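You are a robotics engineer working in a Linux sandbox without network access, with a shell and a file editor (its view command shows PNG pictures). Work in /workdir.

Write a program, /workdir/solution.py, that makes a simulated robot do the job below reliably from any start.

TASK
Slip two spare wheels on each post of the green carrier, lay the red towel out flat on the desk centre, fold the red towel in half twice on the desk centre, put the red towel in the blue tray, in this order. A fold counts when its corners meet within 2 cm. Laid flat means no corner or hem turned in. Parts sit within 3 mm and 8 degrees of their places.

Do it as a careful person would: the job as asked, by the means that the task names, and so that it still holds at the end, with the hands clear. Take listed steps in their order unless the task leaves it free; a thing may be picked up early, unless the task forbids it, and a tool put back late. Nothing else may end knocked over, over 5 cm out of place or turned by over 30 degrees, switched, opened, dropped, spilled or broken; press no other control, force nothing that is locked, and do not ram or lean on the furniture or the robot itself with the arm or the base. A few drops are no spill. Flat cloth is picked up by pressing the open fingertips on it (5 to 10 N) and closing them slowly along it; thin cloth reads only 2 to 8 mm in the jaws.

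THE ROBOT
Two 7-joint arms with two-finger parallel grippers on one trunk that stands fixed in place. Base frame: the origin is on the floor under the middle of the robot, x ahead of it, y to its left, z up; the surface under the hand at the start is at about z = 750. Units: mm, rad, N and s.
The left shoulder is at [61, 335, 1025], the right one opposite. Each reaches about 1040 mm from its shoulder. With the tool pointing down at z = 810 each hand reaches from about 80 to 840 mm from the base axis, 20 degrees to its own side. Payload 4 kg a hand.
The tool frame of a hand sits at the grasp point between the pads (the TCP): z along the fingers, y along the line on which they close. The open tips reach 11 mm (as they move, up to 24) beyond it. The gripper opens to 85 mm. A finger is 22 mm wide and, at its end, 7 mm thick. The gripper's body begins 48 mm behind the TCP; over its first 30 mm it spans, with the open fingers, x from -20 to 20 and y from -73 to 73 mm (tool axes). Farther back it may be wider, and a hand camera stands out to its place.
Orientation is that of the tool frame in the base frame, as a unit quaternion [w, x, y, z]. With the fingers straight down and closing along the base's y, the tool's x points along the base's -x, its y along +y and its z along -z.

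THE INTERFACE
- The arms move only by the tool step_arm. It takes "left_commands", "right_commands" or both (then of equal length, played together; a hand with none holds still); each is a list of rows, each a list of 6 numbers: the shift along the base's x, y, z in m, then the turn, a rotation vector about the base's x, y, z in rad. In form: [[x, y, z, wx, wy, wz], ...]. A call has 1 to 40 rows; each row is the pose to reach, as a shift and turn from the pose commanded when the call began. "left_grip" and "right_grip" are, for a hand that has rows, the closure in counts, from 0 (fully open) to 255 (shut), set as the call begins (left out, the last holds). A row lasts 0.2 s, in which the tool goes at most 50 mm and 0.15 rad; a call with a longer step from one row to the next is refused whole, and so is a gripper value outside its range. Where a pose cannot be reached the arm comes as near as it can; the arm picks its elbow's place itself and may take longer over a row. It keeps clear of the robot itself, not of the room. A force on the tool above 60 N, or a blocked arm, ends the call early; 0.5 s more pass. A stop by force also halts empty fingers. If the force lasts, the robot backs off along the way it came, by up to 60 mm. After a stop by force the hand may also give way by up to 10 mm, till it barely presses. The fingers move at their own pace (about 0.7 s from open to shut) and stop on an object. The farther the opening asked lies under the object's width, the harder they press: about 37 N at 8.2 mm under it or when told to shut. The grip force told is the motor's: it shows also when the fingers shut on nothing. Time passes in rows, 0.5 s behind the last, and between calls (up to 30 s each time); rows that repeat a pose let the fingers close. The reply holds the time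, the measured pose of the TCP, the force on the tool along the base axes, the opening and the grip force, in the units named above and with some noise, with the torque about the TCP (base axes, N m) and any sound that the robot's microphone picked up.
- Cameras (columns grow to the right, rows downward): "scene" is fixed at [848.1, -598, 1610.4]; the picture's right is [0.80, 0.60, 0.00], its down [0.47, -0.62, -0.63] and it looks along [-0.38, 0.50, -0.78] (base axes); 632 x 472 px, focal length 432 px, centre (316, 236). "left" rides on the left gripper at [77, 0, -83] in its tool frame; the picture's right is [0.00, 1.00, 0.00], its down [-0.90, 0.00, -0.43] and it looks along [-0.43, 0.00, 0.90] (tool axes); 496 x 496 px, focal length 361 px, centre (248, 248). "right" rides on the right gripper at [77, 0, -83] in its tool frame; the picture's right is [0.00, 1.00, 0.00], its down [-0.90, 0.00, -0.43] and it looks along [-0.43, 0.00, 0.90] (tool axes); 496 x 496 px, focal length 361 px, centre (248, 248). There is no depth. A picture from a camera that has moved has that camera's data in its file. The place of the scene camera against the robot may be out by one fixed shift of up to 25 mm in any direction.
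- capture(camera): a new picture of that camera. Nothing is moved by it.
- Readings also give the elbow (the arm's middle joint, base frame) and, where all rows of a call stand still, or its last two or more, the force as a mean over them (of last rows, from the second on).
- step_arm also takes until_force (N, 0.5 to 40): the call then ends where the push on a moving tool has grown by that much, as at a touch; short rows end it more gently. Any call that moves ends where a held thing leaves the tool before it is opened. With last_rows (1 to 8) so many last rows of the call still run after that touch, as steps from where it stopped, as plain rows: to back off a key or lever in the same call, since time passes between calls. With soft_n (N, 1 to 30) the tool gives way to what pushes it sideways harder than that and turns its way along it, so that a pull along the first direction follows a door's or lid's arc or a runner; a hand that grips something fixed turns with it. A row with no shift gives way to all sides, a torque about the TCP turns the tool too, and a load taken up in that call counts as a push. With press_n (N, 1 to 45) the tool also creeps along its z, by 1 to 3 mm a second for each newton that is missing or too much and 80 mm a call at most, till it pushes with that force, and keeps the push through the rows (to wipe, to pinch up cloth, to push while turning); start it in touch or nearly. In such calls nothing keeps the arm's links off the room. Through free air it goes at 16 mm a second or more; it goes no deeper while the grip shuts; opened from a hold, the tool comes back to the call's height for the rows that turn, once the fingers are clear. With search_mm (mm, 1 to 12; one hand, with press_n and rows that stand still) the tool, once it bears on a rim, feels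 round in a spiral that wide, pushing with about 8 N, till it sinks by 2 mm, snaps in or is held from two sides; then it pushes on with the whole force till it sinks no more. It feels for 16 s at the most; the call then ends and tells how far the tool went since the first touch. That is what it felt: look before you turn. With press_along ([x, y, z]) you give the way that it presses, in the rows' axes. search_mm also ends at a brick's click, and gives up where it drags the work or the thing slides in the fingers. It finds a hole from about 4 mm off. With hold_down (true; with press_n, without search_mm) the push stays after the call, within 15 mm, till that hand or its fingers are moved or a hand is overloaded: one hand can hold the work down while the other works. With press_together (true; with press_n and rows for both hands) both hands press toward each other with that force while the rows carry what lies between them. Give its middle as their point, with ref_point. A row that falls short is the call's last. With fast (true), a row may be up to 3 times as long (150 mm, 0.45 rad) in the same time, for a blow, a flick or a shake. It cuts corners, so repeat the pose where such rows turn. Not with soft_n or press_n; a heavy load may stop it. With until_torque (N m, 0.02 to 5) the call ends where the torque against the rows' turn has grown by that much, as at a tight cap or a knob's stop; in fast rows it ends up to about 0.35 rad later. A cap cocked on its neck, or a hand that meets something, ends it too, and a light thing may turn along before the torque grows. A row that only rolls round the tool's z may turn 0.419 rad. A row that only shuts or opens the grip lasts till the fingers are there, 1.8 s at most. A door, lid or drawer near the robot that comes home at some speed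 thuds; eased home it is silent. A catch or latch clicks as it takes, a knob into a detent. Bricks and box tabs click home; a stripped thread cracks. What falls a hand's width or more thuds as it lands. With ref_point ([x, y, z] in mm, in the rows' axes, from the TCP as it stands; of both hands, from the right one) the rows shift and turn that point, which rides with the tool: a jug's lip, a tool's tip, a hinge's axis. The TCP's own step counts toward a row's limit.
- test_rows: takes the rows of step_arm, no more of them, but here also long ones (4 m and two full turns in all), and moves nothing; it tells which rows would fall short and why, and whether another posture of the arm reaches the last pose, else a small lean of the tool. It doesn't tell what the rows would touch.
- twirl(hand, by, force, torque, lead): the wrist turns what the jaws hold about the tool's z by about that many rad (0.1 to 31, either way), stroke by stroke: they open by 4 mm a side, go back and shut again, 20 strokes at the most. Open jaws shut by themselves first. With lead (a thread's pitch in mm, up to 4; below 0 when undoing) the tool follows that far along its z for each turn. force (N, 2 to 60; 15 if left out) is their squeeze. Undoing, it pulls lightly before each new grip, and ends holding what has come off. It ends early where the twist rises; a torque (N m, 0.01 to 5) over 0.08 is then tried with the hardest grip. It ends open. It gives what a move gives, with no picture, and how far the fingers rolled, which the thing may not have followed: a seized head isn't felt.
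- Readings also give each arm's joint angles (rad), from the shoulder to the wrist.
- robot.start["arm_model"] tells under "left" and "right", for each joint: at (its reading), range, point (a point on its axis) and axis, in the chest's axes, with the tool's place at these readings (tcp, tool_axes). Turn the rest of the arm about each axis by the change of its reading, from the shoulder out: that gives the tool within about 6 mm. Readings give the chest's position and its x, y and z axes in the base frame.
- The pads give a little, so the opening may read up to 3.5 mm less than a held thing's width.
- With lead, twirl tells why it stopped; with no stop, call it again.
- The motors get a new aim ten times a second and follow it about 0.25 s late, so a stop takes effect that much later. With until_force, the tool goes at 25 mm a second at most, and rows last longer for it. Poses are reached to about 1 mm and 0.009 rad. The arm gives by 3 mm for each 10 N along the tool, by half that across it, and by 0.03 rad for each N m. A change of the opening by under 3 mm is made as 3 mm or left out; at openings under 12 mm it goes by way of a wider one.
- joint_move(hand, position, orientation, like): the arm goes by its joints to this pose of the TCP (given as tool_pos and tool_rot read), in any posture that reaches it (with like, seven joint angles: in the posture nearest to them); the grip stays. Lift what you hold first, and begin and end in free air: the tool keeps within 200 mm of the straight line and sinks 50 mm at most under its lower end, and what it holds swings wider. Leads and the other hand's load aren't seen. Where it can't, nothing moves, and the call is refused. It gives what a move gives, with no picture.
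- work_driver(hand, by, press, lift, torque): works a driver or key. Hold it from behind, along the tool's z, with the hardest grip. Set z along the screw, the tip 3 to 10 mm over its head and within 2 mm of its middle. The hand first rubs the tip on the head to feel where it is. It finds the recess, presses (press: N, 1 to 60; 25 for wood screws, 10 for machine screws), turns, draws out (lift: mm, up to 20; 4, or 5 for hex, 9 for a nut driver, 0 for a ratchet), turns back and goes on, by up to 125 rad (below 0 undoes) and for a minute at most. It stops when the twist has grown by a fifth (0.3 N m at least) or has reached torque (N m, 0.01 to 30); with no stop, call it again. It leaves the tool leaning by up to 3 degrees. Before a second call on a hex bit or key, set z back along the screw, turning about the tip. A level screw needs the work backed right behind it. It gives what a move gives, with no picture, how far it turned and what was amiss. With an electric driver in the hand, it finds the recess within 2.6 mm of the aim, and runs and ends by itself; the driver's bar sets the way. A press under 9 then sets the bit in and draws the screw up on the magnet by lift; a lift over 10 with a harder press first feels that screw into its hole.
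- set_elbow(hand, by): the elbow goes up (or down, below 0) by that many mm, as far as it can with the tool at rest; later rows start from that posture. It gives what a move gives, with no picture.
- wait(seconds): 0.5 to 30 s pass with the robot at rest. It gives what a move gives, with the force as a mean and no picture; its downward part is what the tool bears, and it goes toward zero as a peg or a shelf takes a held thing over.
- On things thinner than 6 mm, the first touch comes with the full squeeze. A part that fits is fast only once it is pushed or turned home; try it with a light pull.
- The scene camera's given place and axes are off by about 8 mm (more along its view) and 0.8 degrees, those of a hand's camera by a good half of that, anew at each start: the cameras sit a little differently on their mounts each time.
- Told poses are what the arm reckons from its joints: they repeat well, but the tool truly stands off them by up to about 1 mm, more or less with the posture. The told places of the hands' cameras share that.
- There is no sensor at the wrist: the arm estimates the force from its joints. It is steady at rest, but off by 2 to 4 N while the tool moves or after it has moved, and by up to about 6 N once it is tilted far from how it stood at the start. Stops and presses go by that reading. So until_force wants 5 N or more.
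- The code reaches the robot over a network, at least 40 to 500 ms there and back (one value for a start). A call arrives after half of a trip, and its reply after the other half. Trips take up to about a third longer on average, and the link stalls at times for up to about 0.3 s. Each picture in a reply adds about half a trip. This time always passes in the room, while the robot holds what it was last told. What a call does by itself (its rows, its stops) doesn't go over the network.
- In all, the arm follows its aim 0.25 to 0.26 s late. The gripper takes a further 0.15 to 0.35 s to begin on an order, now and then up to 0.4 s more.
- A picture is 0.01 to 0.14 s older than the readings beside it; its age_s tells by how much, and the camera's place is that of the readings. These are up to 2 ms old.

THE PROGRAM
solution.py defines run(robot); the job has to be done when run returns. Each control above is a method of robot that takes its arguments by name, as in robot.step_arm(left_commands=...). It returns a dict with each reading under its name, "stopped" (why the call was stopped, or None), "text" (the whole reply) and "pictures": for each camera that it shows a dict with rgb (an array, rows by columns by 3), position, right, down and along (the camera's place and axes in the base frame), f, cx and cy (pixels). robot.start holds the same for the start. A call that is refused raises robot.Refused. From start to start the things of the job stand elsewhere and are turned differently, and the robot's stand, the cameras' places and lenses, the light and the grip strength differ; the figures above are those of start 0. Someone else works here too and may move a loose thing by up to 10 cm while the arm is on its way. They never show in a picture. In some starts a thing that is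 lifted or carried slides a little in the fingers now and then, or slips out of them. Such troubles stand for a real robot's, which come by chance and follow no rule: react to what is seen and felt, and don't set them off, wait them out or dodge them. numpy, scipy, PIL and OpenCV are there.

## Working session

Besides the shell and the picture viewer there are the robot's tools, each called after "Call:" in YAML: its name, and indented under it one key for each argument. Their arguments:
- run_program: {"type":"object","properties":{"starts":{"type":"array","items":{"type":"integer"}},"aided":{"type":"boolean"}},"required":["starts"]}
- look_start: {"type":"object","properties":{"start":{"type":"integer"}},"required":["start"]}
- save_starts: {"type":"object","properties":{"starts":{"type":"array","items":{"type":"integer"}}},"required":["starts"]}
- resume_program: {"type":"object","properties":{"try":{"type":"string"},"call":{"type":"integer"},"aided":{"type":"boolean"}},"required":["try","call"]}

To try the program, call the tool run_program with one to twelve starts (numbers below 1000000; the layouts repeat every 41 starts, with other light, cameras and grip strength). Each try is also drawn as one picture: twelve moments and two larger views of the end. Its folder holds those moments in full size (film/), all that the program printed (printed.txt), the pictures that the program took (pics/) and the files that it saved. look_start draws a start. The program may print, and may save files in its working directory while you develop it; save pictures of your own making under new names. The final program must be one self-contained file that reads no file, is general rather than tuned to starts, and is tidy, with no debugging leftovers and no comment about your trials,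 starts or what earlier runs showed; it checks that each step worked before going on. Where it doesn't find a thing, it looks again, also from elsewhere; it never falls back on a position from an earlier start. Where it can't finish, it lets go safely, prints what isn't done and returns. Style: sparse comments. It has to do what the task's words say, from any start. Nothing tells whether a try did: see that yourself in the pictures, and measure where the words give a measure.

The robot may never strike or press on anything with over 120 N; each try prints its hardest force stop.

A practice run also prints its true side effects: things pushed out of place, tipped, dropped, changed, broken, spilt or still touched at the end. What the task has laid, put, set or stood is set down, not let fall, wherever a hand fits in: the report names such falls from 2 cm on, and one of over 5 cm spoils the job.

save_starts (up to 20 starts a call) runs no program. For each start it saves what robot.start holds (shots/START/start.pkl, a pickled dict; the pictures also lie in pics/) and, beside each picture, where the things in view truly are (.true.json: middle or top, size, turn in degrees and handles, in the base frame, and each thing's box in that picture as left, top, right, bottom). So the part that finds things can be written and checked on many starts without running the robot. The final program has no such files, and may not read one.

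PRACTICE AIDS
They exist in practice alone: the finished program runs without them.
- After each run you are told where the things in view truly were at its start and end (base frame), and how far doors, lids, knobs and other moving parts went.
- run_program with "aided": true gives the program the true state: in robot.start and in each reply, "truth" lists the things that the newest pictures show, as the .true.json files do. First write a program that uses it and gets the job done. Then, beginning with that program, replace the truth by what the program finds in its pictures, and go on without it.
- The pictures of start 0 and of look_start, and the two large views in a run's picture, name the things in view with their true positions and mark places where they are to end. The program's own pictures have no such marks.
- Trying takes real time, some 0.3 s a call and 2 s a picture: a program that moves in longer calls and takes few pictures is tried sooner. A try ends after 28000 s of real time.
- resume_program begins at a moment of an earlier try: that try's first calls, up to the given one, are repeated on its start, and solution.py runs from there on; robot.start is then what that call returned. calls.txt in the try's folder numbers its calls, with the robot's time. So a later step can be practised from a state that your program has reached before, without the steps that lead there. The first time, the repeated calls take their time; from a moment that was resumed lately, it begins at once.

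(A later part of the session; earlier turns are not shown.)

```bash
cd /workdir && cat src/00_head.py src/05_log.py src/40_rig.py dev/r_towel.py b.sh
```

```text
"""Mounts four wheels on the carrier, then flattens the towel, folds it twice and puts it in the tray."""
import itertools
from collections import namedtuple
from functools import partial

import cv2
import numpy as np
from scipy import ndimage
from scipy.optimize import least_squares
from scipy.spatial.transform import Rotation as Rot

HANDS = ('left', 'right')
SHOULDER = {'left': np.array([61., 335., 1025.]), 'right': np.array([61., -335., 1025.])}
UP = np.array([0., 0., 1.])
DESK = 750.
LENS_AT, LENS_ALONG = np.array([77., 0., -83.]), np.array([-.43, 0., .903])


class GiveUp(Exception):
    """A step could not be finished."""


def unit(v):
    v = np.asarray(v, float)
    return v / np.maximum(np.linalg.norm(v, axis=-1, keepdims=True), 1e-9)


def norm(v):
    return np.linalg.norm(v, axis=-1)


def at(xy, z):
    xy = np.asarray(xy, float)[..., :2]
    return np.concatenate([xy, np.broadcast_to(z, xy.shape[:-1])[..., None]], -1)


def cross2(a, b):
    return a[..., 0] * b[..., 1] - a[..., 1] * b[..., 0]


def left_of(v):
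    return np.stack([-v[..., 1], v[..., 0]], -1)


def heading(v):
    return float(np.degrees(np.arctan2(v[1], v[0])))


def toward(degrees):
    return np.stack([np.cos(np.radians(degrees)), np.sin(np.radians(degrees))], -1)


def between(a, b):
    return float(np.degrees(np.arccos(np.clip(unit(a) @ unit(b), -1, 1))))


def swing(a, b):
    """The shortest rotation that takes direction a to direction b."""
    return Rot.from_rotvec(unit(np.cross(a, b)) * np.radians(between(a, b)))


def tip_length(opening):
    return np.interp(opening, [0, 20, 45, 65, 85], [24, 23.5, 21, 17, 11])


np.set_printoptions(precision=2, suppress=True, linewidth=200)


def LOG(*a):
    import re
    with open('log.txt', 'a') as f:
        print(re.sub(r'(\.\d\d)\d+', r'\1', ' '.join(str(x) for x in a).replace('array', '').replace('np.float64', '')), file=f)


def LOGPIC(rig, view, t, marks=()):
    im = t.plan.warp(view, view.rgb, 753).copy()
    P = lambda p: tuple(np.round(t.plan.cells(p)).astype(int))
    if t.found:
        cv2.polylines(im, [np.round(t.plan.cells(t.outline)).astype(np.int32)], True, (0, 160, 255), 1)
        for k in t.tips():
            cv2.circle(im, P(k.point), int(2 + 10 * k.score), (0, 200, 0), 1)
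    for th in rig.state.get('truth', []):
        if th['name'] == 'red towel':
            for c in th['own_corners']:
                cv2.circle(im, P(np.array(c)), 3, (0, 0, 255), -1)
    for hand, (p, r) in dict(marks).items():
        y = r.apply([0, 18, 0])
        cv2.line(im, P(p - y), P(p + y), (255, 255, 0) if hand == 'left' else (0, 0, 0), 3)
        cv2.line(im, P(p), P(p + r.apply([40, 0, 0])), (255, 255, 0) if hand == 'left' else (0, 0, 0), 1)
    c = np.round(t.plan.cells(t.middle)) if t.found else (420, 420)
    im = cv2.getRectSubPix(im, (540, 540), (float(c[0]), float(c[1])))
    cv2.imwrite('plan_%05d.jpg' % (10 * rig.state['clock']), np.ascontiguousarray(im.transpose(1, 0, 2)[::-1, ::-1, ::-1]))
# ---------------------------------------------------------------- arms

FAR, NEAR = 695., 300.
OUTWARD = {'left': 1, 'right': -1}
HAND_BALLS = np.array([[0, 0, 12, 13], [0, 20, 12, 13], [0, -20, 12, 13], [0, 30, -15, 18], [0, -30, -15, 18], [0, 38, -45, 25], [0, -38, -45, 25],
                       [0, 0, -80, 44], [80, 0, -92, 28], [0, 0, -130, 44], [50, 22, -172, 25], [50, -22, -172, 25], [0, 0, -180, 46],
                       [0, 0, -235, 46], [0, 0, -300, 56]], float)


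def pointing(side, tilt=0.):
    """Fingers down, the camera toward the heading side, the fingers tilted toward it."""
    return Rot.from_euler('ZYX', [side, -tilt, 180], degrees=True)


def bearing(hand, point):
    return heading(np.asarray(point)[:2] - SHOULDER[hand][:2])


def wrist(place, turn):
    return place - 310 * turn.apply(UP)


def stretch(hand, place, turn):
    return norm(wrist(place, turn) - SHOULDER[hand])


def balls(place, turn):
    """The middles of the balls that stand for a hand."""
    return place[..., None, :] + HAND_BALLS[:, :3] @ np.swapaxes(turn.as_matrix(), -1, -2)


def gap(first, second):
    """The room between two hands, given as balls."""
    return (norm(first[..., None, :] - second[..., None, :, :]) - HAND_BALLS[:, 3:] - HAND_BALLS[:, 3]).min((-1, -2))


def reaching(hand, tips, turn):
    """The pose with the shut fingertips at a point, leaned as little as the arm's reach allows."""
    leans = np.array(sorted(range(-30, 73, 2), key=abs))
    turns = Rot.from_rotvec(np.radians(leans)[:, None] * at(toward(bearing(hand, tips) - 90), 0)) * turn
    places = tips - turns.apply(24 * UP)
    reach = stretch(hand, places, turns)
    best = np.maximum(np.maximum(reach - FAR + 12, NEAR + 12 - reach), 0).argmin()
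    return places[best], turns[best]


def lean_and_side(hand, place, turn):
    """A turn as lean and camera heading, counted so that the camera never swings past the shoulder."""
    lean = swing(-UP, turn.apply(UP))
    side, away = heading((lean.inv() * turn).apply([1, 0, 0])), bearing(hand, wrist(place, turn))
    return np.append(lean.as_rotvec(), np.radians(away + (side - away + 180) % 360 - 180))


def turn_of(lean_and_side):
    return Rot.from_rotvec(lean_and_side[:3]) * pointing(np.degrees(lean_and_side[3]))


def viewpoint(hand, target, distance, side, tilt=25., above=0.):
    """The pose within reach, with about this tilt, that shows the target so many degrees above the picture's middle."""
    poses, sight = [], Rot.from_euler('y', above, degrees=True).apply(LENS_ALONG)
    for t in range(-15, 81 - int(above), 2):
        turn = pointing(side, t)
        place = target - turn.apply(LENS_AT + distance * sight)
        place = place + turn.apply(sight) * max(0, DESK + 125 - place[2]) / turn.apply(sight)[2]
        reach = stretch(hand, place, turn)
        poses.append((abs(t - tilt) + 5 * max(reach - FAR, NEAR + 20 - reach, 0), place, turn))
    return min(poses, key=lambda p: p[0])[1:]


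class Rig:
    """The robot, with moves to absolute poses and corrected cameras."""

    def __init__(self, robot):
        self.robot, self.state = robot, dict(robot.start)
        self.errors = {camera: np.zeros(6) for camera in (*HANDS, 'scene')}

    def call(self, name, **arguments):
        reply = getattr(self.robot, name)(**arguments)
        self.state.update(reply)
        LOG('  stop', self.state['clock'], reply['stopped'][:110]) if reply.get('stopped') else None
        LOG('  SHORT', self.state['clock'], [l[:200] for l in reply['text'].split('\n') if 'reach' in l]) if 'reach' in reply['text'] else None
        return reply

    def place(self, hand):
        return np.array(self.state[hand + '_tool_pos'], float)

    def turn(self, hand):
        return Rot.from_quat(np.roll(self.state[hand + '_tool_rot'], -1))

    def pose(self, hand):
        return self.place(hand), self.turn(hand)

    def opening(self, hand):
        return float(self.state[hand + '_width'])

    def rows(self, ways, pace, hold):
        rows, last = {hand: [] for hand in ways}, {hand: self.pose(hand) for hand in ways}
        for goals in zip(*ways.values()):
            legs, n = {}, 1
            for hand, (place, turn) in zip(ways, goals):
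                a, b = lean_and_side(hand, *last[hand]), lean_and_side(hand, place, turn)
                if abs(b[3] - a[3]) > 5.7:
                    b[3] -= np.sign(b[3] - a[3]) * 2 * np.pi
                legs[hand] = np.append(last[hand][0], a), np.append(place, b)
                n = max(n, norm(place - last[hand][0]) / pace, (norm(b[:3] - a[:3]) + abs(b[3] - a[3])) / .135)
                last[hand] = place, turn
            for hand, (a, b) in legs.items():
                for x in np.linspace(a, b, int(np.ceil(n)) + 1)[1:]:
                    rows[hand].append((x[:3], turn_of(x[3:])))
        return {hand: way + way[-1:] * hold for hand, way in rows.items()}

    def follow(self, ways, pace=40., hold=0, grip=None, **options):
        """Lead each hand through its list of poses. Returns why the move was stopped, or None."""
        rows, start = self.rows(ways, pace, hold), {hand: self.pose(hand) for hand in ways}
        while any(rows.values()):
            steps = {hand: np.array([[*(p - start[hand][0]) / 1000, *(r * start[hand][1].inv()).as_rotvec()]
                                     for p, r in way[:40]]) for hand, way in rows.items()}
            n = min(np.append(norm(s[:, 3:]) > 2.9, True).argmax() for s in steps.values())
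            orders = {hand + '_commands': s[:n].tolist() for hand, s in steps.items()}
            for hand in ways:
                opening = grip.get(hand) if isinstance(grip, dict) else grip
                if opening is not None:
                    orders[hand + '_grip'] = int(np.interp(opening, [0, 45.6, 85.2], [228, 120, 0])) if opening else 255
            stopped = self.call('step_arm', **orders, **options).get('stopped')
            if stopped:
                return stopped
            start, rows = {hand: way[n - 1] for hand, way in rows.items()}, {hand: way[n:] for hand, way in rows.items()}
        return None

    def move(self, goals, **options):
        return self.follow({hand: [pose] for hand, pose in goals.items()}, **options)

    def room(self, ways):
        """The least room between the hands while they follow these ways."""
        rows = self.rows({hand: ways.get(hand, [self.pose(hand)] * len(next(iter(ways.values())))) for hand in HANDS}, 25., 0)
        return min(gap(balls(*a), balls(*b)) for a, b in zip(*rows.values()))

    def travel(self, goals, **options):
        """Move both hands through free air, together or in the order that keeps them apart."""
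        orders = [{hand: [goals[hand]] for hand in HANDS}]
        orders += [{first: [goals[first]] * 2, second: [self.pose(second), goals[second]]} for first, second in (HANDS, HANDS[::-1])]
        return self.follow(max(orders, key=lambda ways: round(min(self.room(ways), 40) / 4)), **options)

    def shift(self, shifts, **options):
        return self.move({hand: (self.place(hand) + by, self.turn(hand)) for hand, by in shifts.items()}, **options)

    def stay(self, hands, **options):
        return self.shift({hand: 0 for hand in hands}, **options)

    def settle(self, goals, within=.8, **options):
        """Move, and correct till the hands are there."""
        for _ in range(4):
            stopped = self.move(goals, hold=1, **options)
            if stopped or all(norm(self.place(h) - p) < within and (self.turn(h) * r.inv()).magnitude() < .02 for h, (p, r) in goals.items()):
                return stopped
        return None

    def repose(self, hand, place, turn):
        """Go to a pose with the elbow up and the wrist in the middle of its range."""
        base = np.radians(bearing(hand, wrist(place, turn))) * (1 if hand == 'right' else -1)
        try:
            self.call('joint_move', hand=hand, position=place.tolist(), orientation=np.roll(turn.as_quat(), 1).tolist(),
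                      like=[float(base), .6, 0., 1.4, 0., 1.2, 0.])
        except self.robot.Refused:
            self.move({hand: (place, turn)})

    def look(self, camera):
        """A picture, taken with the camera at rest."""
        for _ in range(5):
            before = self.pose(camera) if camera in HANDS else None
            picture = self.call('capture', camera=camera)['pictures'][camera]
            if before is None or (norm(self.place(camera) - before[0]) < .45 and (self.turn(camera) * before[1].inv()).magnitude() < .004):
                break
        view = View(picture, self.errors[camera])
        if camera in HANDS:
            view.hide_fingers(*self.pose(camera), self.opening(camera))
        LOG('  look', camera, self.state['clock'], [(t['own_corners'], t['lies_open'], t['top_z']) for t in self.state.get('truth', []) if t['name'] == 'red towel'])
        return view

    def look_from(self, hand, pose, **options):
        self.move({hand: pose}, hold=2, **options)
        return self.look(hand)

    def calibrate(self, hand, middle):
        away, views = bearing(hand, middle), []
        for distance, side, tilt, aside in ((380, 0, 25, 0), (300, -65, 25, -40), (260, 0, 25, -90), (260, 0, 5, 0),
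                                            (260, 0, 45, 0), (260, 0, 25, 90), (300, 65, 25, 40)):
            pose = viewpoint(hand, middle + at(aside * toward(away + 90), 0), distance, away + side, tilt)
            if stretch(hand, *pose) < FAR + 15:
                views.append(self.look_from(hand, pose))
        error = mount_error(views, middle) if len(views) > 2 else None
        if error is not None:
            self.errors[hand] = error
        LOG('calibrated', hand, len(views), self.errors[hand][:3], np.degrees(self.errors[hand][3:]))


def parking(hand):
    return np.array([430., 480. * OUTWARD[hand], 1080.]), pointing(20 * OUTWARD[hand], 10)


def run(robot):
    rig = Rig(robot)
    rig.repose('left', *parking('left'))
    m = Mounting(rig)
    try:
        m.locate()
        m.see_carrier()
        Laundry(rig, m.carrier).run()
    except GiveUp as e:
        print('Not done:', e)
    print('END', rig.state['clock'])
#!/bin/bash
cat src/[0-8]*.py dev/$1.py > solution.py; python -m pyflakes solution.py 2>/dev/null; python -c "import ast;ast.parse(open('solution.py').read())"
```

```bash
cd /workdir && cat src/30_cloth.py src/10_view.py src/50_wheels.py
```

```text
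# ---------------------------------------------------------------- desk, tray and towel in pictures

HEM, SIDE = 280., 390.
TRAY = np.array([260., 200.])


def disc(radius):
    return cv2.getStructuringElement(cv2.MORPH_ELLIPSE, (2 * int(radius) + 1,) * 2)


def largest_patch(mask):
    outlines = cv2.findContours(mask.astype(np.uint8), cv2.RETR_EXTERNAL, cv2.CHAIN_APPROX_NONE)[0]
    return max(outlines, key=cv2.contourArea)[:, 0] if outlines else np.zeros((0, 2), np.int32)


def fit_line(points):
    line = cv2.fitLine(np.asarray(points, np.float32), cv2.DIST_HUBER, 0, .01, .01).ravel().astype(float)
    return line[2:], line[:2]


def meet(first, second):
    (p, a), (q, b) = first, second
    return p + a * cross2(q - p, b) / (cross2(a, b) or 1e-9)


def step_edges(view):
    """Places at desk level where the picture turns sharply brighter, and in which direction."""
    grey = cv2.GaussianBlur(np.uint8(100 * np.log(view.rgb.min(2) / 25. + 1)), (0, 0), 1)
    rows, columns = np.nonzero((cv2.Canny(grey, 25, 50, L2gradient=True) > 0) & (cv2.erode(view.clear, disc(4)) > 0))
    pixels, slope = np.stack([columns, rows], 1), np.stack(np.gradient(grey.astype(float))[::-1], -1)[rows, columns]
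    places = view.on_level(pixels, DESK)[:, :2]
    return places, left_of(unit(view.on_level(pixels + left_of(unit(slope)), DESK)[:, :2] - places))


def front_edge(views, things):
    """A point on the line before these things on which two views agree, and the direction away from the robot; or None."""
    edges, best = [step_edges(view) for view in views], (80, None, None)
    for away in toward(np.arange(-50, 50, .4) + heading(things[0])) if len(views) > 1 else ():
        facing = [places[brighter @ away > .94] for places, brighter in edges]
        depths = np.arange(-340, -40, 2.) + min(things @ away)
        votes = np.sort([np.convolve(np.histogram(p @ away, depths)[0], np.ones(3), 'same') for p in facing], 0)[-2]
        if votes.max() > best[0]:
            points = np.concatenate(facing)
            best = votes.max(), points[abs(points @ away - depths[votes.argmax()] - 1) < 6], away
    if best[1] is None:
        return None
    point, along = fit_line(best[1])
    return point, left_of(along) * np.sign(left_of(along) @ best[2])


def spot_tray(view):
    """The tray's middle and long direction, or None unless most of its rim is in view."""
    red, green, blue = cv2.split(cv2.GaussianBlur(view.rgb.astype(np.float32), (0, 0), 1))
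    mask = cv2.morphologyEx((blue - red > .12 * blue + 4).astype(np.uint8), cv2.MORPH_OPEN, disc(1))
    for outline in cv2.findContours(mask, cv2.RETR_EXTERNAL, cv2.CHAIN_APPROX_NONE)[0]:
        if len(outline) > 150 and view.inside(outline[:, 0]).all():
            middle, (a, b), angle = cv2.minAreaRect(view.on_level(outline[:, 0], DESK + 28)[:, :2].astype(np.float32))
            if np.all(abs([max(a, b), min(a, b)] - TRAY - 5) < 15):
                return np.array(middle), toward(angle + 90 * (a < b))
    return None


def redness(view):
    red, green, blue = cv2.split(cv2.GaussianBlur(view.rgb.astype(np.float32), (0, 0), .6))
    return (red - green) / (red + 12) - .8 * np.maximum(green - blue, 0) / (red + 12)


class Towel:
    """The towel's outline on the desk, counter-clockwise in steps of 2 mm, and its stripes."""

    def __init__(self, view, middle, level=DESK + 3):
        self.plan = plan = Plan(middle, 420, 1.)
        red = plan.warp(view, redness(view), level) > .27
        red = cv2.morphologyEx(red.astype(np.uint8), cv2.MORPH_OPEN, disc(2))
        outline = largest_patch(cv2.morphologyEx(red, cv2.MORPH_CLOSE, disc(17)))
        self.mask = cv2.fillPoly(np.zeros_like(red), [outline], 1) if len(outline) else 0 * red
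        self.area = float(self.mask.sum())
        self.found = self.area > 6000
        if not self.found:
            return
        self.light = plan.warp(view, view.rgb[..., 0], level).astype(np.float32)
        green = plan.warp(view, view.rgb[..., 1], level)
        stripes = (self.mask > red) & (green > 1.5 * np.median(green[red > 0]))
        self.stripes = cv2.morphologyEx(stripes.astype(np.uint8), cv2.MORPH_OPEN, disc(3))
        self.whole = not (cv2.dilate(self.mask, disc(4)) > plan.warp(view, view.clear, level)).any()
        self.middle = plan.places(np.argwhere(self.mask).mean(0)[::-1])
        points = ndimage.gaussian_filter1d(plan.places(outline), 1.5, axis=0, mode='wrap')
        if cross2(points, np.roll(points, -1, 0)).sum() < 0:
            points = points[::-1]
        run = np.append(0, np.cumsum(norm(np.diff(points, axis=0))))
        self.outline = np.stack([np.interp(np.arange(0, run[-1], 2), run, p) for p in points.T], 1)
        self.to_stripe = cv2.distanceTransform(1 - self.stripes, cv2.DIST_L2, 3)

    def value(self, image, places):
        return sample(image, self.plan.cells(places))

    def bend(self, span):
        """By how many degrees the outline turns left within span mm of each of its points."""
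        back, ahead = self.outline - np.roll(self.outline, span // 2, 0), np.roll(self.outline, -span // 2, 0) - self.outline
        return np.degrees(np.arctan2(cross2(back, ahead), (back * ahead).sum(1)))

    def tips(self):
        """The outline's points that may be corners, each with a score of about 1 for a true one."""
        sharp, mid, wide = self.bend(8), self.bend(20), self.bend(44)
        peaks = np.flatnonzero((mid == ndimage.maximum_filter1d(mid, 21, mode='wrap')) & (mid > 22))
        shade = np.hypot(*np.gradient(cv2.GaussianBlur(np.log(self.light + 10), (0, 0), 1.5)))
        tips = []
        for i in peaks:
            point, edges = self.outline[i], unit(self.outline.take([i - 12, i + 12], 0, mode='wrap') - self.outline[i])
            inward = unit(left_of(edges[1] - edges[0]))
            patch = point + (np.arange(14, 46, 4)[:, None, None] * toward(heading(inward) + np.arange(-24, 25, 8))).reshape(-1, 2)
            traits = np.array([sharp.take(range(i - 2, i + 3), mode='wrap').max(), mid[i], wide[i],
                               self.value(self.to_stripe, point[None])[0], 100 * self.value(shade, patch).mean()])
            score = (np.clip((traits[0] - 25) / 35, 0, 1) + 2 * np.exp(-((traits[1] - 85) / 30) ** 2) + np.exp(-((traits[2] - 88) / 30) ** 2)
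                     + np.clip((traits[3] - 20) / 40, 0, 1) + np.clip(1.5 - traits[4] / 1.5, 0, 1)) / 6
            tips.append(Tip(i, point, inward, score, traits))
        return tips

    def hem_score(self, a, b):
        """How much the outline from tip a to tip b looks like a short hem."""
        way = self.outline.take(range(a.index, b.index + len(self.outline) * (b.index < a.index)), 0, mode='wrap')
        length, gap = 2 * len(way), self.value(self.to_stripe, way)
        return (np.interp(length, [100, 200, 255, 295, 340, 420], [0, .6, 1, 1, .4, 0])
                * np.interp(np.percentile(gap, 5), [3, 15, 50], [.15, .6, 1]))

    def quad(self):
        """The four corners, counter-clockwise, of the straight sides that fit the outline best."""
        corners = cv2.boxPoints(cv2.minAreaRect(self.outline.astype(np.float32))).astype(float)
        if cross2(corners[1] - corners[0], corners[2] - corners[1]) < 0:
            corners = corners[::-1]
        for _ in range(2):
            sides = np.roll(corners, -1, 0) - corners
            nearest = abs(cross2(unit(sides), self.outline[:, None] - corners)).argmin(1)
            if np.bincount(nearest, minlength=4).min() < 10:
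                break
            lines = [fit_line(self.outline[nearest == k]) for k in range(4)]
            corners = np.array([meet(lines[k - 1], lines[k]) for k in range(4)])
        return corners

    def corner_near(self, guess, ahead, back):
        """Where the edges that run from about guess in these two directions meet."""
        lines = []
        for along in (ahead, back):
            offset = self.outline - guess
            on = (abs(offset @ along - 34) < 26) & (abs(cross2(along, offset)) < 16)
            if on.sum() < 8:
                return guess
            point, direction = fit_line(self.outline[on])
            lines.append((point, direction if abs(direction @ along) > .95 else along))
        return meet(*lines)

    def corners(self):
        quad = self.quad()
        return np.array([self.corner_near(quad[k], unit(quad[(k + 1) % 4] - quad[k]), unit(quad[k - 1] - quad[k])) for k in range(4)])

    def flaws(self):
        """How far the towel is from lying flat: 1 or less counts as flat."""
        corners = self.corners()
        sides = np.sort(norm(np.roll(corners, -1, 0) - corners))
        missing = [norm(self.outline - corner).min() for corner in corners]
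        LOG('flaws', sides, missing, self.area / (HEM * SIDE))
        return max(abs(sides - [HEM, HEM, SIDE, SIDE]).max() / 16, max(missing) / 7, (1 - self.area / (HEM * SIDE)) / .05)


Tip = namedtuple('Tip', 'index point inward score traits')


# ---------------------------------------------------------------- cameras

class View:
    """A picture with its camera's place, corrected by the mount's error (shift in mm, turn in rad)."""

    def __init__(self, picture, error=np.zeros(6)):
        self.rgb = np.ascontiguousarray(np.asarray(picture['rgb'])[..., :3], np.uint8)
        self.f = float(picture['f'])
        self.centre = np.array([picture['cx'], picture['cy']], float) - .5
        axes = np.array([picture['right'], picture['down'], picture['along']], float).T
        self.told = np.array(picture['position'], float), Rot.from_matrix(axes).as_matrix()
        self.clear = np.ones(self.rgb.shape[:2], np.uint8)
        self.correct(error)

    def correct(self, error):
        place, axes = self.told
        self.place = place + axes @ error[:3]
        self.axes = axes @ Rot.from_rotvec(error[3:]).as_matrix()

    def project(self, points):
        q = (np.asarray(points, float) - self.place) @ self.axes
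        return self.centre + self.f * q[..., :2] / np.maximum(q[..., 2:], 1.)

    def rays(self, pixels):
        return unit(at((np.asarray(pixels, float) - self.centre) / self.f, 1.) @ self.axes.T)

    def on_level(self, pixels, z):
        rays = self.rays(pixels)
        return self.place + rays * (z - self.place[2]) / np.minimum(rays[..., 2:], -1e-3)

    def inside(self, pixels, margin=3):
        size = np.array(self.rgb.shape[1::-1])
        return np.all((pixels >= margin) & (pixels <= size - 1 - margin), -1)

    def hide_fingers(self, place, turn, opening):
        gap = opening / 2 - 1.5
        for side in (-1, 1):
            for box in (((-13, 13), (gap, gap + 11), (-30, tip_length(opening) + 2)), ((-21, 21), (gap, gap + 32), (-55, -22)),
                        ((-21, 21), (0, 75), (-60, -47))):
                corners = place + turn.apply(np.array(list(itertools.product(*box))) * [1, side, 1])
                cv2.fillConvexPoly(self.clear, cv2.convexHull(self.project(corners).clip(-3000, 3000).astype(np.int32)), 0)

    def size_of(self, mm, point):
        return mm * self.f / max((point - self.place) @ self.axes[:, 2], 1.)


def sample(image, pixels):
    return ndimage.map_coordinates(image, [pixels[..., 1], pixels[..., 0]], order=1, mode='nearest', output=float)


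def triangulate(places, rays, track):
    across = np.eye(3) - rays[:, :, None] * rays[:, None, :]
    a, b = np.zeros((track.max() + 1, 3, 3)), np.zeros((track.max() + 1, 3))
    np.add.at(a, track, across)
    np.add.at(b, track, np.einsum('nij,nj->ni', across, places))
    return np.linalg.solve(a + 1e-9 * np.eye(3), b[..., None])[..., 0]


class Plan:
    """A square grid on the desk, seen from above."""

    def __init__(self, middle, half, step=1.):
        self.origin, self.step, self.n = np.asarray(middle, float)[:2] - half, step, int(2 * half / step)

    def places(self, cells):
        return self.origin + np.asarray(cells, float) * self.step

    def cells(self, places):
        return (np.asarray(places, float)[..., :2] - self.origin) / self.step

    def grid(self):
        return self.places(np.stack(np.meshgrid(np.arange(self.n), np.arange(self.n)), -1))

    def warp(self, view, image, z):
        pixels = view.project(at(self.grid(), z)).astype(np.float32)
        return cv2.remap(image, pixels, None, cv2.INTER_LINEAR)


def feature_tracks(views, middle):
    """Rows of (track, view, column, row) for marks on the desk that three or more views share."""
    plan, level, flat, clear = Plan(middle, 300, .75), DESK + 12, [], []
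    for view in views:
        grey = np.log(plan.warp(view, view.rgb[..., 1], level).astype(np.float32) + 25)
        flat.append(np.clip(128 + 200 * (cv2.GaussianBlur(grey, (0, 0), 1.2) - cv2.GaussianBlur(grey, (0, 0), 7)), 0, 255).astype(np.uint8))
        clear.append(cv2.erode(plan.warp(view, view.clear, level), np.ones((21, 21))))
    marks = cv2.goodFeaturesToTrack(flat[0], 300, .02, 8, mask=clear[0], blockSize=7)
    if marks is None:
        return np.zeros((0, 4))
    rows, count = [], np.zeros(len(marks))
    for n, view in enumerate(views):
        there, found, _ = cv2.calcOpticalFlowPyrLK(flat[0], flat[n], marks, None, winSize=(17, 17), maxLevel=3)
        back = cv2.calcOpticalFlowPyrLK(flat[n], flat[0], there, None, winSize=(17, 17), maxLevel=3)[0]
        good = (found[:, 0] > 0) & (norm(back - marks)[:, 0] < .4) & (sample(clear[n], there[:, 0]) > .5)
        for k in np.flatnonzero(good):
            a, b = (cv2.getRectSubPix(im, (15, 15), tuple(map(float, p[k, 0]))) for im, p in ((flat[0], marks), (flat[n], there)))
            if cv2.matchTemplate(a, b, cv2.TM_CCOEFF_NORMED)[0, 0] > .85:
                rows.append((k, n, *view.project(at(plan.places(there[k, 0]), level))))
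                count[k] += 1
    return np.array([r for r in rows if count[r[0]] >= 3]).reshape(-1, 4)


def mount_error(views, middle):
    """The error of a hand camera's mount that makes its views agree, or None."""
    rows = feature_tracks(views, middle)

    def misses(error):
        places, rays, seen = np.zeros((len(rows), 3)), np.zeros((len(rows), 3)), np.zeros((len(rows), 2))
        for n, view in enumerate(views):
            view.correct(error)
            places[index == n], rays[index == n] = view.place, view.rays(rows[index == n, 2:])
        points = triangulate(places, rays, track)[track]
        for n, view in enumerate(views):
            seen[index == n] = view.project(points[index == n])
        return seen - rows[:, 2:]

    error, spread = np.zeros(6), np.array([5, 5, 5, .005, .005, .005])
    for limit in (3., 1.5, 1., 1.):
        if len(set(rows[:, 0])) < 12:
            return None
        track, index = np.unique(rows[:, 0], return_inverse=True)[1], rows[:, 1]
        error = least_squares(lambda e: np.append(misses(e), .4 * e / spread), error, x_scale=spread,
                              loss='cauchy', f_scale=limit / 2).x
        rows = rows[~np.isin(track, track[norm(misses(error)) > limit])]
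    return error


# ---------------------------------------------------------------- wheels onto the posts

WHEEL_OPENING = 64.
HAND_BOXES = np.array([[[-11, 30, -22], [11, 41, 19]], [[-20, 30, -48], [20, 68, -22]], [[-38, 0, -120], [100, 73, -48]]])


class Mounting:
    hand = 'right'

    def __init__(self, rig):
        self.rig, self.carrier, self.middle = rig, None, None

    def locate(self):
        """Find the carrier, and calibrate the camera on the things round it."""
        rig = self.rig
        pictures = rig.robot.start['pictures']
        views = (View(pictures[camera]) for camera in ('right', 'scene', 'left') if camera in pictures)
        sweep = (rig.look_from(self.hand, viewpoint(self.hand, at(SHOULDER[self.hand][:2] + 520 * toward(a), DESK), 480, a))
                 for a in (0, -35, -70, 25))
        for view in itertools.chain(views, sweep):
            self.carrier = spot_carrier(view)
            if self.carrier:
                break
        else:
            raise GiveUp('the carrier was not found')
        near = [w.top for w in spot_wheels(view) if norm(w.top - self.carrier.top) < 280]
        self.middle = at(np.mean([self.carrier.top, *near], 0), DESK + 12)
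        rig.repose(self.hand, *viewpoint(self.hand, self.middle, 380, bearing(self.hand, self.middle)))
        rig.calibrate(self.hand, self.middle)

    def overviews(self):
        away = bearing(self.hand, self.middle)
        for distance, aside in ((380, 0), (480, 0), (420, 160), (420, -160)):
            target = self.middle + at(aside * toward(away + 90) + (distance - 380) * -.5 * toward(away), 0)
            yield self.rig.look_from(self.hand, viewpoint(self.hand, target, distance, away))

    def loose_wheels(self, view):
        wheels = [w.refined([view]) for w in spot_wheels(view)]
        return [w for w in wheels if w and abs(w.top[2] - DESK - 30) < 22 and w.has_bore(view)
                and all(norm((w.top - self.carrier.on_post(post, 24))[:2]) > 20 for post in (0, 1))]

    def see_carrier(self):
        """Measure the carrier and count its wheels from above, wherever it stands now."""
        known = self.carrier
        for distance, aside in ((250, 0), (250, 25), (400, 0), (250, 0), (260, -25), (480, 0), (250, 0), (230, 15)):
            target = known.top + aside * known.across
            view = self.rig.look_from(self.hand, viewpoint(self.hand, target, distance, bearing(self.hand, target), 8, 17))
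            spotted = spot_carrier(view, known)
            guesses = [known, spotted] if spotted else [known]
            if spotted and norm(spotted.top - known.top) > 12:
                guesses.reverse()
            found = next((c for guess in guesses for c in [guess.counted(view).refined([view])] if c), None)
            LOG('carrier', found and (found.load, found.top, found.axis, heading(found.along)), spotted and spotted.top)
            if found and distance < 300 and norm(found.top - target) < 40:
                self.carrier = found
                return
            known = found or spotted or known
        raise GiveUp('the carrier could not be seen clearly')

    def lean(self):
        """How far the fingers must tilt for the hand to reach both posts."""
        def reach(tilt):
            return max(stretch(self.hand, top, swing(UP, self.carrier.axis) * pointing(bearing(self.hand, top), tilt))
                       for top in (self.carrier.on_post(post, 100) for post in (0, 1)))
        return next((tilt for tilt in range(0, 30, 3) if reach(tilt) < FAR - 15), 30)

    def grasp(self, wheel, others):
        """The pose for taking a wheel that leaves most room beside the fingers, and that room."""
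        carrier, lean, away = self.carrier, self.lean(), bearing(self.hand, wheel.top)
        things = [w.circle(TYRE) for w in others] + [carrier.on_post(p, h)[None] for p in (0, 1) for h in range(0, 61, 6)]
        things += [carrier.upper_wheel(p).circle(TYRE) - d * UP for p in np.flatnonzero(carrier.load) for d in (0, 12, 24)]
        things += [np.linspace(a, b, 20) for a, b in itertools.combinations(carrier.corners()[::2], 2)]
        things, options = np.concatenate(things), []
        for side in range(-90, 91, 10):
            turn = swing(UP, wheel.axis) * pointing(away + side, lean)
            place = wheel.top - wheel.axis * (10 - 8 * np.sin(np.radians(lean))) - turn.apply(12 * UP)
            local = turn.inv().apply(things - place)
            local[:, 1] = abs(local[:, 1])
            room = norm(np.maximum(np.maximum(HAND_BOXES[:, :1] - local, local - HAND_BOXES[:, 1:]), 0)).min()
            reach = stretch(self.hand, place, turn)
            options.append((min(room, 9) - abs(side) / 60 - max(reach - FAR, NEAR - reach, 0) / 5, place, turn))
        return max(options, key=lambda o: o[0])

    def pick(self):
        """Take a loose wheel. Returns it in the tool's frame, or None."""
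        rig, hand = self.rig, self.hand
        wheels = next((found for view in self.overviews() for found in [self.loose_wheels(view)] if found), None)
        if not wheels:
            raise GiveUp('no loose wheel was found')
        wheel = max(wheels, key=lambda w: self.grasp(w, [o for o in wheels if o is not w])[0] - norm(w.top - self.carrier.top) / 100)
        others = [Wheel(at(w.top, DESK + 31), w.axis) for w in wheels if w is not wheel]
        first = rig.look_from(hand, viewpoint(hand, wheel.top, 210, bearing(hand, wheel.top)), grip=WHEEL_OPENING)
        wheel = next((w for w in self.loose_wheels(first) if norm((w.top - wheel.top)[:2]) < 15), None)
        if not wheel:
            return None
        _, place, turn = self.grasp(wheel, others)
        rig.settle({hand: (place + 62 * wheel.axis, turn)})
        second = rig.look(hand)
        seen = wheel.refined([second])
        if not seen or norm(seen.top - wheel.top) > 7:
            return None
        wheel = seen.refined([first, second]) or seen
        _, place, turn = self.grasp(wheel, others)
        rig.settle({hand: (place + 30 * wheel.axis, turn)}, pace=20)
        seen = wheel.refined([rig.look(hand)])
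        LOG('wheel', wheel.top, wheel.tilt, seen and (seen.top - wheel.top), 'lean', self.lean())
        if seen and norm(seen.top - wheel.top) < 4 and not rig.move({hand: (place, turn)}, pace=5, until_force=12):
            rig.stay([hand], grip=0)
            LOG('grip', rig.opening(hand))
            if 44 < rig.opening(hand) < 53:
                held = Wheel(rig.turn(hand).inv().apply(wheel.top - rig.place(hand)), rig.turn(hand).inv().apply(wheel.axis))
                rig.shift({hand: 15 * wheel.axis}, pace=8)
                rig.shift({hand: 85 * UP}, pace=25)
                return held
            rig.stay([hand], grip=WHEEL_OPENING)
        rig.shift({hand: 70 * wheel.axis}, pace=20)
        return None

    def in_hand(self, held, view):
        """How the wheel sits in the fingers now, or None if it is gone."""
        place, turn = self.rig.pose(self.hand)
        if self.rig.opening(self.hand) < 20:
            return None
        guess = Wheel(place + turn.apply(held.top), turn.apply(held.axis))
        for wheel in [guess] + [w for w in spot_wheels(view, guess.top[2]) if norm(w.top - guess.top) < 35]:
            seen = wheel.refined([view])
            if seen:
                return Wheel(turn.inv().apply(seen.top - place), turn.inv().apply(seen.axis))
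        return None

    def over_post(self, held, height):
        """The pose that has the held wheel's upper face on the post's axis at this height."""
        top = self.carrier.on_post(np.argmin(self.carrier.load), height + LIP)
        turn = pointing(bearing(self.hand, top), self.lean())
        turn = swing(turn.apply(held.axis), self.carrier.axis) * turn
        return top - turn.apply(held.top), turn

    def line_up(self, held):
        """Bring the wheel just over the post. Returns how it is held, or None if it was lost."""
        rig, hand = self.rig, self.hand
        for _ in range(4):
            self.see_carrier()
            for gap in (25, 7, 7):
                if rig.opening(hand) < 20:
                    return None
                rig.settle({hand: self.over_post(held, POST_HIGH + WHEEL_HIGH + gap)}, within=.5, pace=25 if gap > 10 else 8)
                view, before = rig.look(hand), held
                held = self.in_hand(held, view)
                LOG('held', gap, held and (held.top, held.axis, held.top - before.top))
                if not held:
                    return None
                if not self.carrier.stands(view):
                    LOG('carrier moved')
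                    break
                if gap < 10 and norm(held.top - before.top) < 1 and between(held.axis, before.axis) < 2:
                    return held
            rig.shift({hand: 25 * UP})
        return held

    def slip_on(self, held):
        """Lower the wheel along the post and let go. Returns False if it did not find the post."""
        rig, hand, axis = self.rig, self.hand, self.carrier.axis
        seat, turn = self.over_post(held, WHEEL_HIGH * (min(self.carrier.load) + 1))
        start = rig.place(hand)
        rig.move({hand: (seat - 3 * axis, turn)}, pace=5, until_force=9)
        LOG('down', (rig.place(hand) - seat) @ axis, rig.state['right_ft_force'], rig.state['stopped'])
        if (rig.place(hand) - seat) @ axis > 3:
            rig.stay([hand], press_n=10, search_mm=4, press_along=(-axis).tolist(), hold=3)
            LOG('search', (rig.place(hand) - seat) @ axis, rig.state['text'][-300:])
        if (start - rig.place(hand)) @ axis < 20 and rig.opening(hand) > 20:
            rig.shift({hand: 30 * axis}, pace=10)
            return False
        if (rig.place(hand) - seat) @ axis > 3:
            rig.move({hand: (rig.place(hand) - ((rig.place(hand) - seat) @ axis + 3) * axis, turn)}, pace=5, until_force=14, soft_n=5)
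        rig.stay([hand], grip=WHEEL_OPENING)
        rig.shift({hand: 85 * axis}, pace=15)
        return True

    def run(self):
        self.locate()
        for _ in range(14):
            self.see_carrier()
            if self.carrier.load == (2, 2):
                return
            held = self.pick()
            for _ in range(4):
                held = held and self.line_up(held)
                if not held or self.slip_on(held):
                    break
        raise GiveUp('not all four wheels are on the posts')
```

```bash
cd /workdir && cat dev/plans.py; python dev/plans.py 027 11 13 16 20 3 18; for s in 11 13 16; do echo == $s; grep -v "^  look\|^carrier\|^calib" runs/027_start$s/log.txt | cut -c1-260; done
```

```text
import sys,glob,cv2,numpy as np
run=sys.argv[1]; S=sys.argv[2:]
sc=.62; rows=[]
for s in S:
    F=sorted(glob.glob(f'/workdir/runs/{run}_start{s}/plan_*.jpg'))
    ims=[cv2.resize(cv2.imread(f),None,fx=sc,fy=sc,interpolation=cv2.INTER_AREA) for f in F]
    for im,f in zip(ims,F): cv2.putText(im,f'{s}: {int(f[-9:-4])/10}',(4,16),0,.55,(255,0,0),1)
    rows+=ims
W=6
while len(rows)%W: rows.append(rows[0]*0)
cv2.imwrite('/workdir/v/a.png',np.vstack([np.hstack(rows[i:i+W]) for i in range(0,len(rows),W)]))
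== 11
survey None True [722.14 114.72]
survey (([506.53, 185.05]), ([1., 0.])) True [722.14 114.72]
tray (([648.09, 399.64]), ([1.  , 0.05])) desk 0.01 [711.55 102.27 750.  ]
flaws [ 86.95 195.2  203.   241.09] [(1.27), (45.01), (1.50), (6.99)] 0.25
choose [(2.12), (2.1), (1.45), (1.23)] {'left': (([694.99, 233.93]), ([90.95,  0.  ]), (0.01), (0.0)), 'right': (([804.09,  56.26]), ([ 18.68, -30.  ]), (0.01), (0.37))}
pinch {'left': (([694.99, 233.93]), ([697.37, 233.  , 756.9 ]), 7.6), 'right': (([804.09,  56.26]), ([805.81,  61.72, 756.48]), 4.0)}
pinched {'left': 7.6, 'right': 4.0}
room 98.15
  stop 74.6 stopped in row 5 (right hand): the force on the tool changed by as much as was asked; the commanded pose now l
taut 204.39 [(7.6, [-0.7, -3.1, -0.9]), (4.0, [-1.9, 1.6, 0.8])]
room 90.78
room 90.78
laid [7.2, 4.0]
room 114.73
flaws [225.48 233.98 381.48 401.09] [(3.22), (3.50), (7.43), (1.94)] 0.82
choose [(2.53), (1.91), (1.21), (1.08)] {'left': (([548.9 , 203.64]), ([79.59,  0.  ]), (90.01), (0.0)), 'right': (([528.91,  26.58]), ([-76.87,   0.  ]), (-74.98), (0.3))}
pinch {'left': (([548.9 , 203.64]), ([550.04, 203.07, 755.8 ]), 7.2), 'right': (([528.91,  26.58]), ([530.93,  27.78, 753.6 ]), 4.8)}
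pinched {'left': 6.4, 'right': 4.4}
room 67.39
  stop 110.8 stopped in row 4 (left hand): the force on the tool changed by as much as was asked; the commanded pose now li
taut 182.69 [(6.4, [-1.8, -3.2, -0.5]), (4.4, [-0.5, 2.7, -0.5])]
room 115.04
room 115.04
laid [6.0, 4.0]
room 148.38
flaws [270.88 275.65 388.06 389.62] [(2.22), (2.43), (2.61), (5.63)] 0.98
placed [[  27.6   134.88]
 [  43.97 -140.28]] [[ 416.55  157.67]
 [ 431.05 -112.82]]
pinch {'left': (([549.13, 222.05]), ([551.1 , 222.04, 753.4 ]), 6.4), 'right': (([563.48, -21.18]), ([565.8 , -18.74, 753.4 ]), 4.4)}
pinched {'left': 4.4, 'right': 4.4}
room 137.14
fold1 guess [748.43 248.64 763.   -21.85]
fold1 seen [751.55 245.83 766.87 -21.04]
room 176.10
room 185.90
first_fold True [[581.88 231.89]
 [604.77 -47.36]
 [765.36 251.82]
 [792.21 -27.99]] [184.56 188.43] [280.19 281.1 ]
pinch {'left': (([759.31, 233.06]), ([762.7 , 234.19, 764.43]), 7.2), 'right': (([610.19, 216.86]), ([611.4 , 220.02, 764.62]), 3.6)}
pinched {'left': 5.2, 'right': 3.6}
room 6.51
fold2 guess [790.94 -16.06]
fold2 seen [799.1   -1.65] {'left': ([773.87,  76.21, 844.29]), 'right': ([624.88,  61.6 , 845.97])}
room 5.78
fold2 guess [799.1   -1.65]
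fold2 seen [784.64  -2.93] {'left': ([788.39,  21.03, 781.53]), 'right': ([639.65,   6.32, 781.26])}
room 6.81
second_fold True [[591.86 152.29]
 [606.87 -18.84]
 [761.01 176.52]
 [802.   -21.92]] [170.87 195.16] [171.79 202.63]
pressed [785.27   0.02 759.7 ]
pressed [716.93  -5.13 758.35]
pressed [646.25  -8.81 761.8 ]
smooth True [[589.5  159.24]
 [608.01 -31.95]
 [760.14 170.3 ]
 [801.04 -28.25]] [171.   193.06] [192.09 202.72]
pinch {'left': (([676.37, 140.82]), ([677.37, 148.24, 765.15]), 3.6)}
pinched {'left': 3.2}
room 449.14
room 677.22
room 776.10
room 902.45
  SHORT 240.4 ['right hand out of reach, approached as far as the arm can: row 20 (row 20: the arm would meet the other arm; short by 16.0 mm and 0.01 rad)']
stow True [[628.63 457.93]
 [625.75 214.63]
 [706.28 449.9 ]
 [881.1  248.89]] [ 78.07 257.63] [243.31 266.39]
== 13
survey None True [771.69  -1.13]
survey (([509.11,  32.23]), ([1., 0.])) True [771.69  -1.13]
tray (([648.09, 304.83]), ([1.  , 0.02])) desk 0.24 [714.3  -11.38 750.  ]
flaws [107.31 179.58 239.62 297.62] [(45.41), (12.38), (1.27), (24.65)] 0.33
choose [(2.24), (2.02), (1.33), (1.22)] {'left': (([726.24, 104.98]), ([84.13, 20.  ]), (0.24), (0.38)), 'right': (([871.97, -36.64]), ([ 26.26, -40.  ]), (0.24), (0.5))}
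pinch {'left': (([726.24, 104.98]), ([727.5 , 102.88, 757.07]), 3.8), 'right': (([871.97, -36.64]), ([874.67, -32.86, 761.05]), 3.5)}
pinched {'left': 3.8, 'right': 3.5}
room 99.88
  stop 79.8 stopped in row 6 (right hand): the force on the tool changed by as much as was asked; the commanded pose now l
taut 213.92 [(3.8, [-1.7, -0.4, 0.6]), (3.5, [0.6, 0.6, 0.1])]
room 100.30
room 100.30
laid [3.8, 3.5]
room 120.18
flaws [260.39 278.93 390.16 393.72] [(2.88), (0.53), (2.91), (1.35)] 0.98
choose [(2.88), (2.31), (1.3), (1.3)] {'left': (([552.94, 133.27]), ([83.42,  0.  ]), (90.24), (0.0)), 'right': (([ 528.07, -104.27]), ([-91.74,   0.  ]), (-89.75), (0.16))}
pinch {'left': (([552.94, 133.27]), ([554.5, 133.2, 753.3]), 4.5), 'right': (([ 528.07, -104.27]), ([ 529.57, -103.6 ,  753.5 ]), 3.8)}
pinched {'left': 3.8, 'right': 3.8}
room 125.52
  stop 124.1 stopped in row 11 (right hand): the force on the tool changed by as much as was asked; the commanded pose now 
taut 241.54 [(3.8, [-0.5, 0.4, 2.1]), (3.8, [0.4, 1.6, 0.1])]
room 173.89
room 173.54
laid [3.8, 3.8]
room 201.46
flaws [274.46 275.74 389.48 393.62] [(0.23), (3.55), (1.92), (2.07)] 1.00
placed [[  17.09  136.56]
 [  16.88 -139.19]] [[ 406.57  137.28]
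 [ 410.49 -137.15]]
pinch {'left': (([539.93, 108.47]), ([541.6 , 107.07, 753.3 ]), 3.8), 'right': (([ 540.67, -135.27]), ([ 542.57, -135.57,  754.1 ]), 3.8)}
pinched {'left': 3.8, 'right': 3.8}
room 139.96
fold1 guess [ 740.28  125.4   745.4  -149.02]
fold1 seen [ 734.67  125.65  744.91 -145.83]
room 175.17
room 178.89
first_fold True [[ 566.29  118.52]
 [ 580.45 -163.71]
 [ 755.65  130.59]
 [ 769.83 -154.57]] [189.75 189.6 ] [282.58 285.51]
pinch {'left': (([598.98, 102.57]), ([601.23, 104.79, 765.31]), 3.5), 'right': (([748.67, 112.11]), ([750.28, 116.34, 763.19]), 0.0)}
pinched {'left': 3.5, 'right': 0.0}
room 1.79
second_fold False [[ 570.23  122.42]
 [ 583.33 -153.37]
 [ 748.12  136.36]
 [ 773.26 -140.69]] [178.44 190.35] [276.1  278.18]
pinch {'left': (([591.91, 106.06]), ([594.36, 107.57, 766.16]), 7.3), 'right': (([741.45, 117.78]), ([743.93, 120.71, 764.44]), 0.7)}
pinched {'left': 2.8, 'right': 0.3}
room -0.45
second_fold False [[ 566.27  122.96]
 [ 588.82 -151.76]
 [ 743.45  144.66]
 [ 778.13 -132.67]] [178.5  190.27] [275.65 279.49]
pinch {'left': (([588.61, 107.56]), ([590.6 , 110.81, 765.43]), 3.1), 'right': (([737.5 , 125.79]), ([740.4 , 128.78, 765.26]), 3.8)}
pinched {'left': 3.1, 'right': 2.8}
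room 2.33
fold2 guess [ 776.81 -120.74]
fold2 seen [ 783.6  -115.81] {'left': ([608.5 , -44.84, 844.8 ]), 'right': ([756.68, -28.15, 845.36])}
room 2.45
fold2 guess [ 783.6  -115.81]
fold2 seen [ 783.6  -115.81] {'left': ([ 623.82, -107.27,  779.69]), 'right': ([772.92, -92.59, 779.21])}
room 1.03
second_fold True [[ 568.39   -3.64]
 [ 598.4  -138.38]
 [ 742.88   70.8 ]
 [ 788.37 -111.39]] [189.7  191.87] [138.04 187.78]
pressed [768.6  -94.4  762.05]
pressed [ 701.13 -112.99  760.12]
pressed [ 634.3  -131.59  760.1 ]
smooth True [[ 567.83   -3.3 ]
 [ 597.9  -138.52]
 [ 742.16   67.71]
 [ 787.41 -112.41]] [188.23 191.29] [138.52 185.72]
  SHORT 300.6 ['left hand out of reach, approached as far as the arm can: row 1 (row 1: joint 4 at its end (1 is at the shoulder); short by 0.0 mm and 0.07 rad)']
  SHORT 302.0 ['left hand out of reach, approached as far as the arm can: row 1 (row 1: joint 4 at its end (1 is at the shoulder); short by 0.0 mm and 0.12 rad)']
pinch {'left': (([664.05,   9.98]), ([662.63,  14.28, 766.67]), 8.4)}
pinched {'left': 7.7}
room 368.08
room 556.96
room 689.77
room 812.69
stow True [[631.65 379.62]
 [569.91 169.56]
 [743.15 369.85]
 [791.57 -37.73]] [111.92 303.49] [218.94 410.44]
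== 16
survey None True [725.53 161.46]
survey (([509.93, 182.58]), ([1., 0.])) True [725.53 161.46]
tray (([650.01, 423.6 ]), ([1.  , 0.06])) desk 0.12 [715.04 133.88 750.  ]
flaws [ 66.47 224.65 227.88 277.64] [(0.88), (8.44), (1.30), (8.34)] 0.35
choose [(2.17), (1.28), (1.15), (1.12)] {'left': (([743.93, 283.65]), ([116.89,   0.  ]), (90.12), (0.32)), 'right': (([803.65,  76.02]), ([  2.62, -40.  ]), (0.12), (0.5))}
pinch {'left': (([743.93, 283.65]), ([745.81, 282.64, 753.7 ]), 4.4), 'right': (([803.65,  76.02]), ([805.97,  78.75, 759.68]), 4.0)}
pinched {'left': 4.0, 'right': 4.0}
room 108.30
  stop 88.5 stopped in row 8 (right hand): the force on the tool changed by as much as was asked; the commanded pose now l
taut 221.24 [(4.0, [0.7, -2.6, -2.8]), (4.0, [1.0, 3.2, 0.1])]
room 132.87
room 132.87
laid [4.0, 3.6]
room 157.16
flaws [264.84 277.37 388.65 400.96] [(3.48), (3.08), (2.14), (0.81)] 0.99
placed [[  34.96  174.02]
 [  -2.55 -100.8 ]] [[ 421.26  131.37]
 [ 397.17 -132.37]]
choose [(2.72), (2.25), (1.25), (1.25)] {'left': (([560.76, 289.56]), ([ 81.77, -10.  ]), (90.12), (0.26)), 'right': (([530.03,  50.39]), ([-92.72,   0.  ]), (-89.87), (0.01))}
pinch {'left': (([560.76, 289.56]), ([563.47, 289.56, 754.37]), 4.0), 'right': (([530.03,  50.39]), ([531. ,  51.4, 753.4]), 5.2)}
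pinched {'left': 4.0, 'right': 4.0}
room 72.64
  stop 134.4 stopped in row 12 (left hand): the force on the tool changed by as much as was asked; the commanded pose now l
taut 243.26 [(4.0, [0.5, -2.9, -1.7]), (4.0, [2.0, 2.8, -0.7])]
room 175.61
room 175.61
laid [4.0, 4.0]
room 205.97
flaws [273.33 277.66 391.81 392.43] [(2.10), (1.30), (2.43), (1.80)] 1.00
placed [[  16.1   105.56]
 [  41.42 -170.95]] [[ 407.37  135.74]
 [ 431.71 -136.5 ]]
pinch {'left': (([541.21, 224.27]), ([543.83, 224.24, 752.8 ]), 4.0), 'right': (([564.42, -20.29]), ([567.3, -18.2, 752.8]), 4.8)}
pinched {'left': 4.0, 'right': 4.0}
room 139.37
fold1 guess [742.73 255.26 767.67 -16.93]
fold1 seen [746.14 256.1  769.23  -8.62]
room 178.50
room 187.78
first_fold True [[580.78 240.21]
 [610.82 -40.74]
 [766.24 264.74]
 [798.29 -23.29]] [187.08 188.28] [282.56 289.81]
pinch {'left': (([760.33, 245.8 ]), ([762.51, 250.6 , 760.07]), 5.6), 'right': (([611.62, 226.14]), ([613.92, 230.84, 766.21]), 3.6)}
pinched {'left': 2.8, 'right': 3.6}
room 6.28
fold2 guess [796.94 -11.37]
fold2 seen [796.94 -11.37] {'left': ([778.51,  83.53, 846.73]), 'right': ([629.08,  67.54, 845.79])}
room 6.58
fold2 guess [796.94 -11.37]
fold2 seen [796.94 -11.37] {'left': ([786.83,  11.74, 779.6 ]), 'right': ([637.21,  -2.65, 780.3 ])}
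room 6.90
second_fold True [[582.74  97.5 ]
 [622.01 -42.  ]
 [763.9  170.92]
 [791.42 -18.04]] [195.47 171.1 ] [144.92 190.95]
pressed [770.64  -1.23 760.28]
pressed [704.15 -19.2  758.21]
pressed [636.46 -37.45 756.9 ]
smooth True [[573.45 127.92]
 [630.73 -39.85]
 [766.95 165.72]
 [788.01 -22.69]] [197.16 158.22] [177.28 189.58]
  stop 263.7 stopped in row 6 (left hand): the force on the tool changed by as much as was asked; the commanded pose now li
  stop 273.0 stopped in row 3 (left hand): the held thing left the tool; the commanded pose is now the measured one
  SHORT 273.0 ['left hand out of reach, approached as far as the arm can: row 2 (row 2: joint 4 at its end (1 is at the shoulder); short by 0.0 mm and 0.03 rad)']
pinch {'left': (([674.8 , 123.27]), ([675.37, 131.63, 764.58]), 0.0)}
pinched {'left': 0.0}
room 407.94
stow False [[578.39 134.46]
 [623.09 -34.51]
 [771.79 167.78]
 [785.86 -21.02]] [196.25 163.33] [174.79 189.32]
  SHORT 304.2 ['left hand out of reach, approached as far as the arm can: row 2 (row 2: joint 4 at its end (1 is at the shoulder); short by 0.0 mm and 0.01 rad)']
pinch {'left': (([679.16, 127.47]), ([678.9 , 136.67, 754.45]), 28.8)}
pinched {'left': 28.4}
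room 453.75
room 668.53
room 802.95
room 927.60
  SHORT 325.9 ['right hand out of reach, approached as far as the arm can: row 20 (row 20: the arm would meet the other arm; short by 30.0 mm and 0.03 rad)']
stow True [[642.48 501.53]
 [615.74 239.16]
 [759.31 422.69]
 [871.93 281.28]] [140.94 259.63] [263.72 180.78]
```

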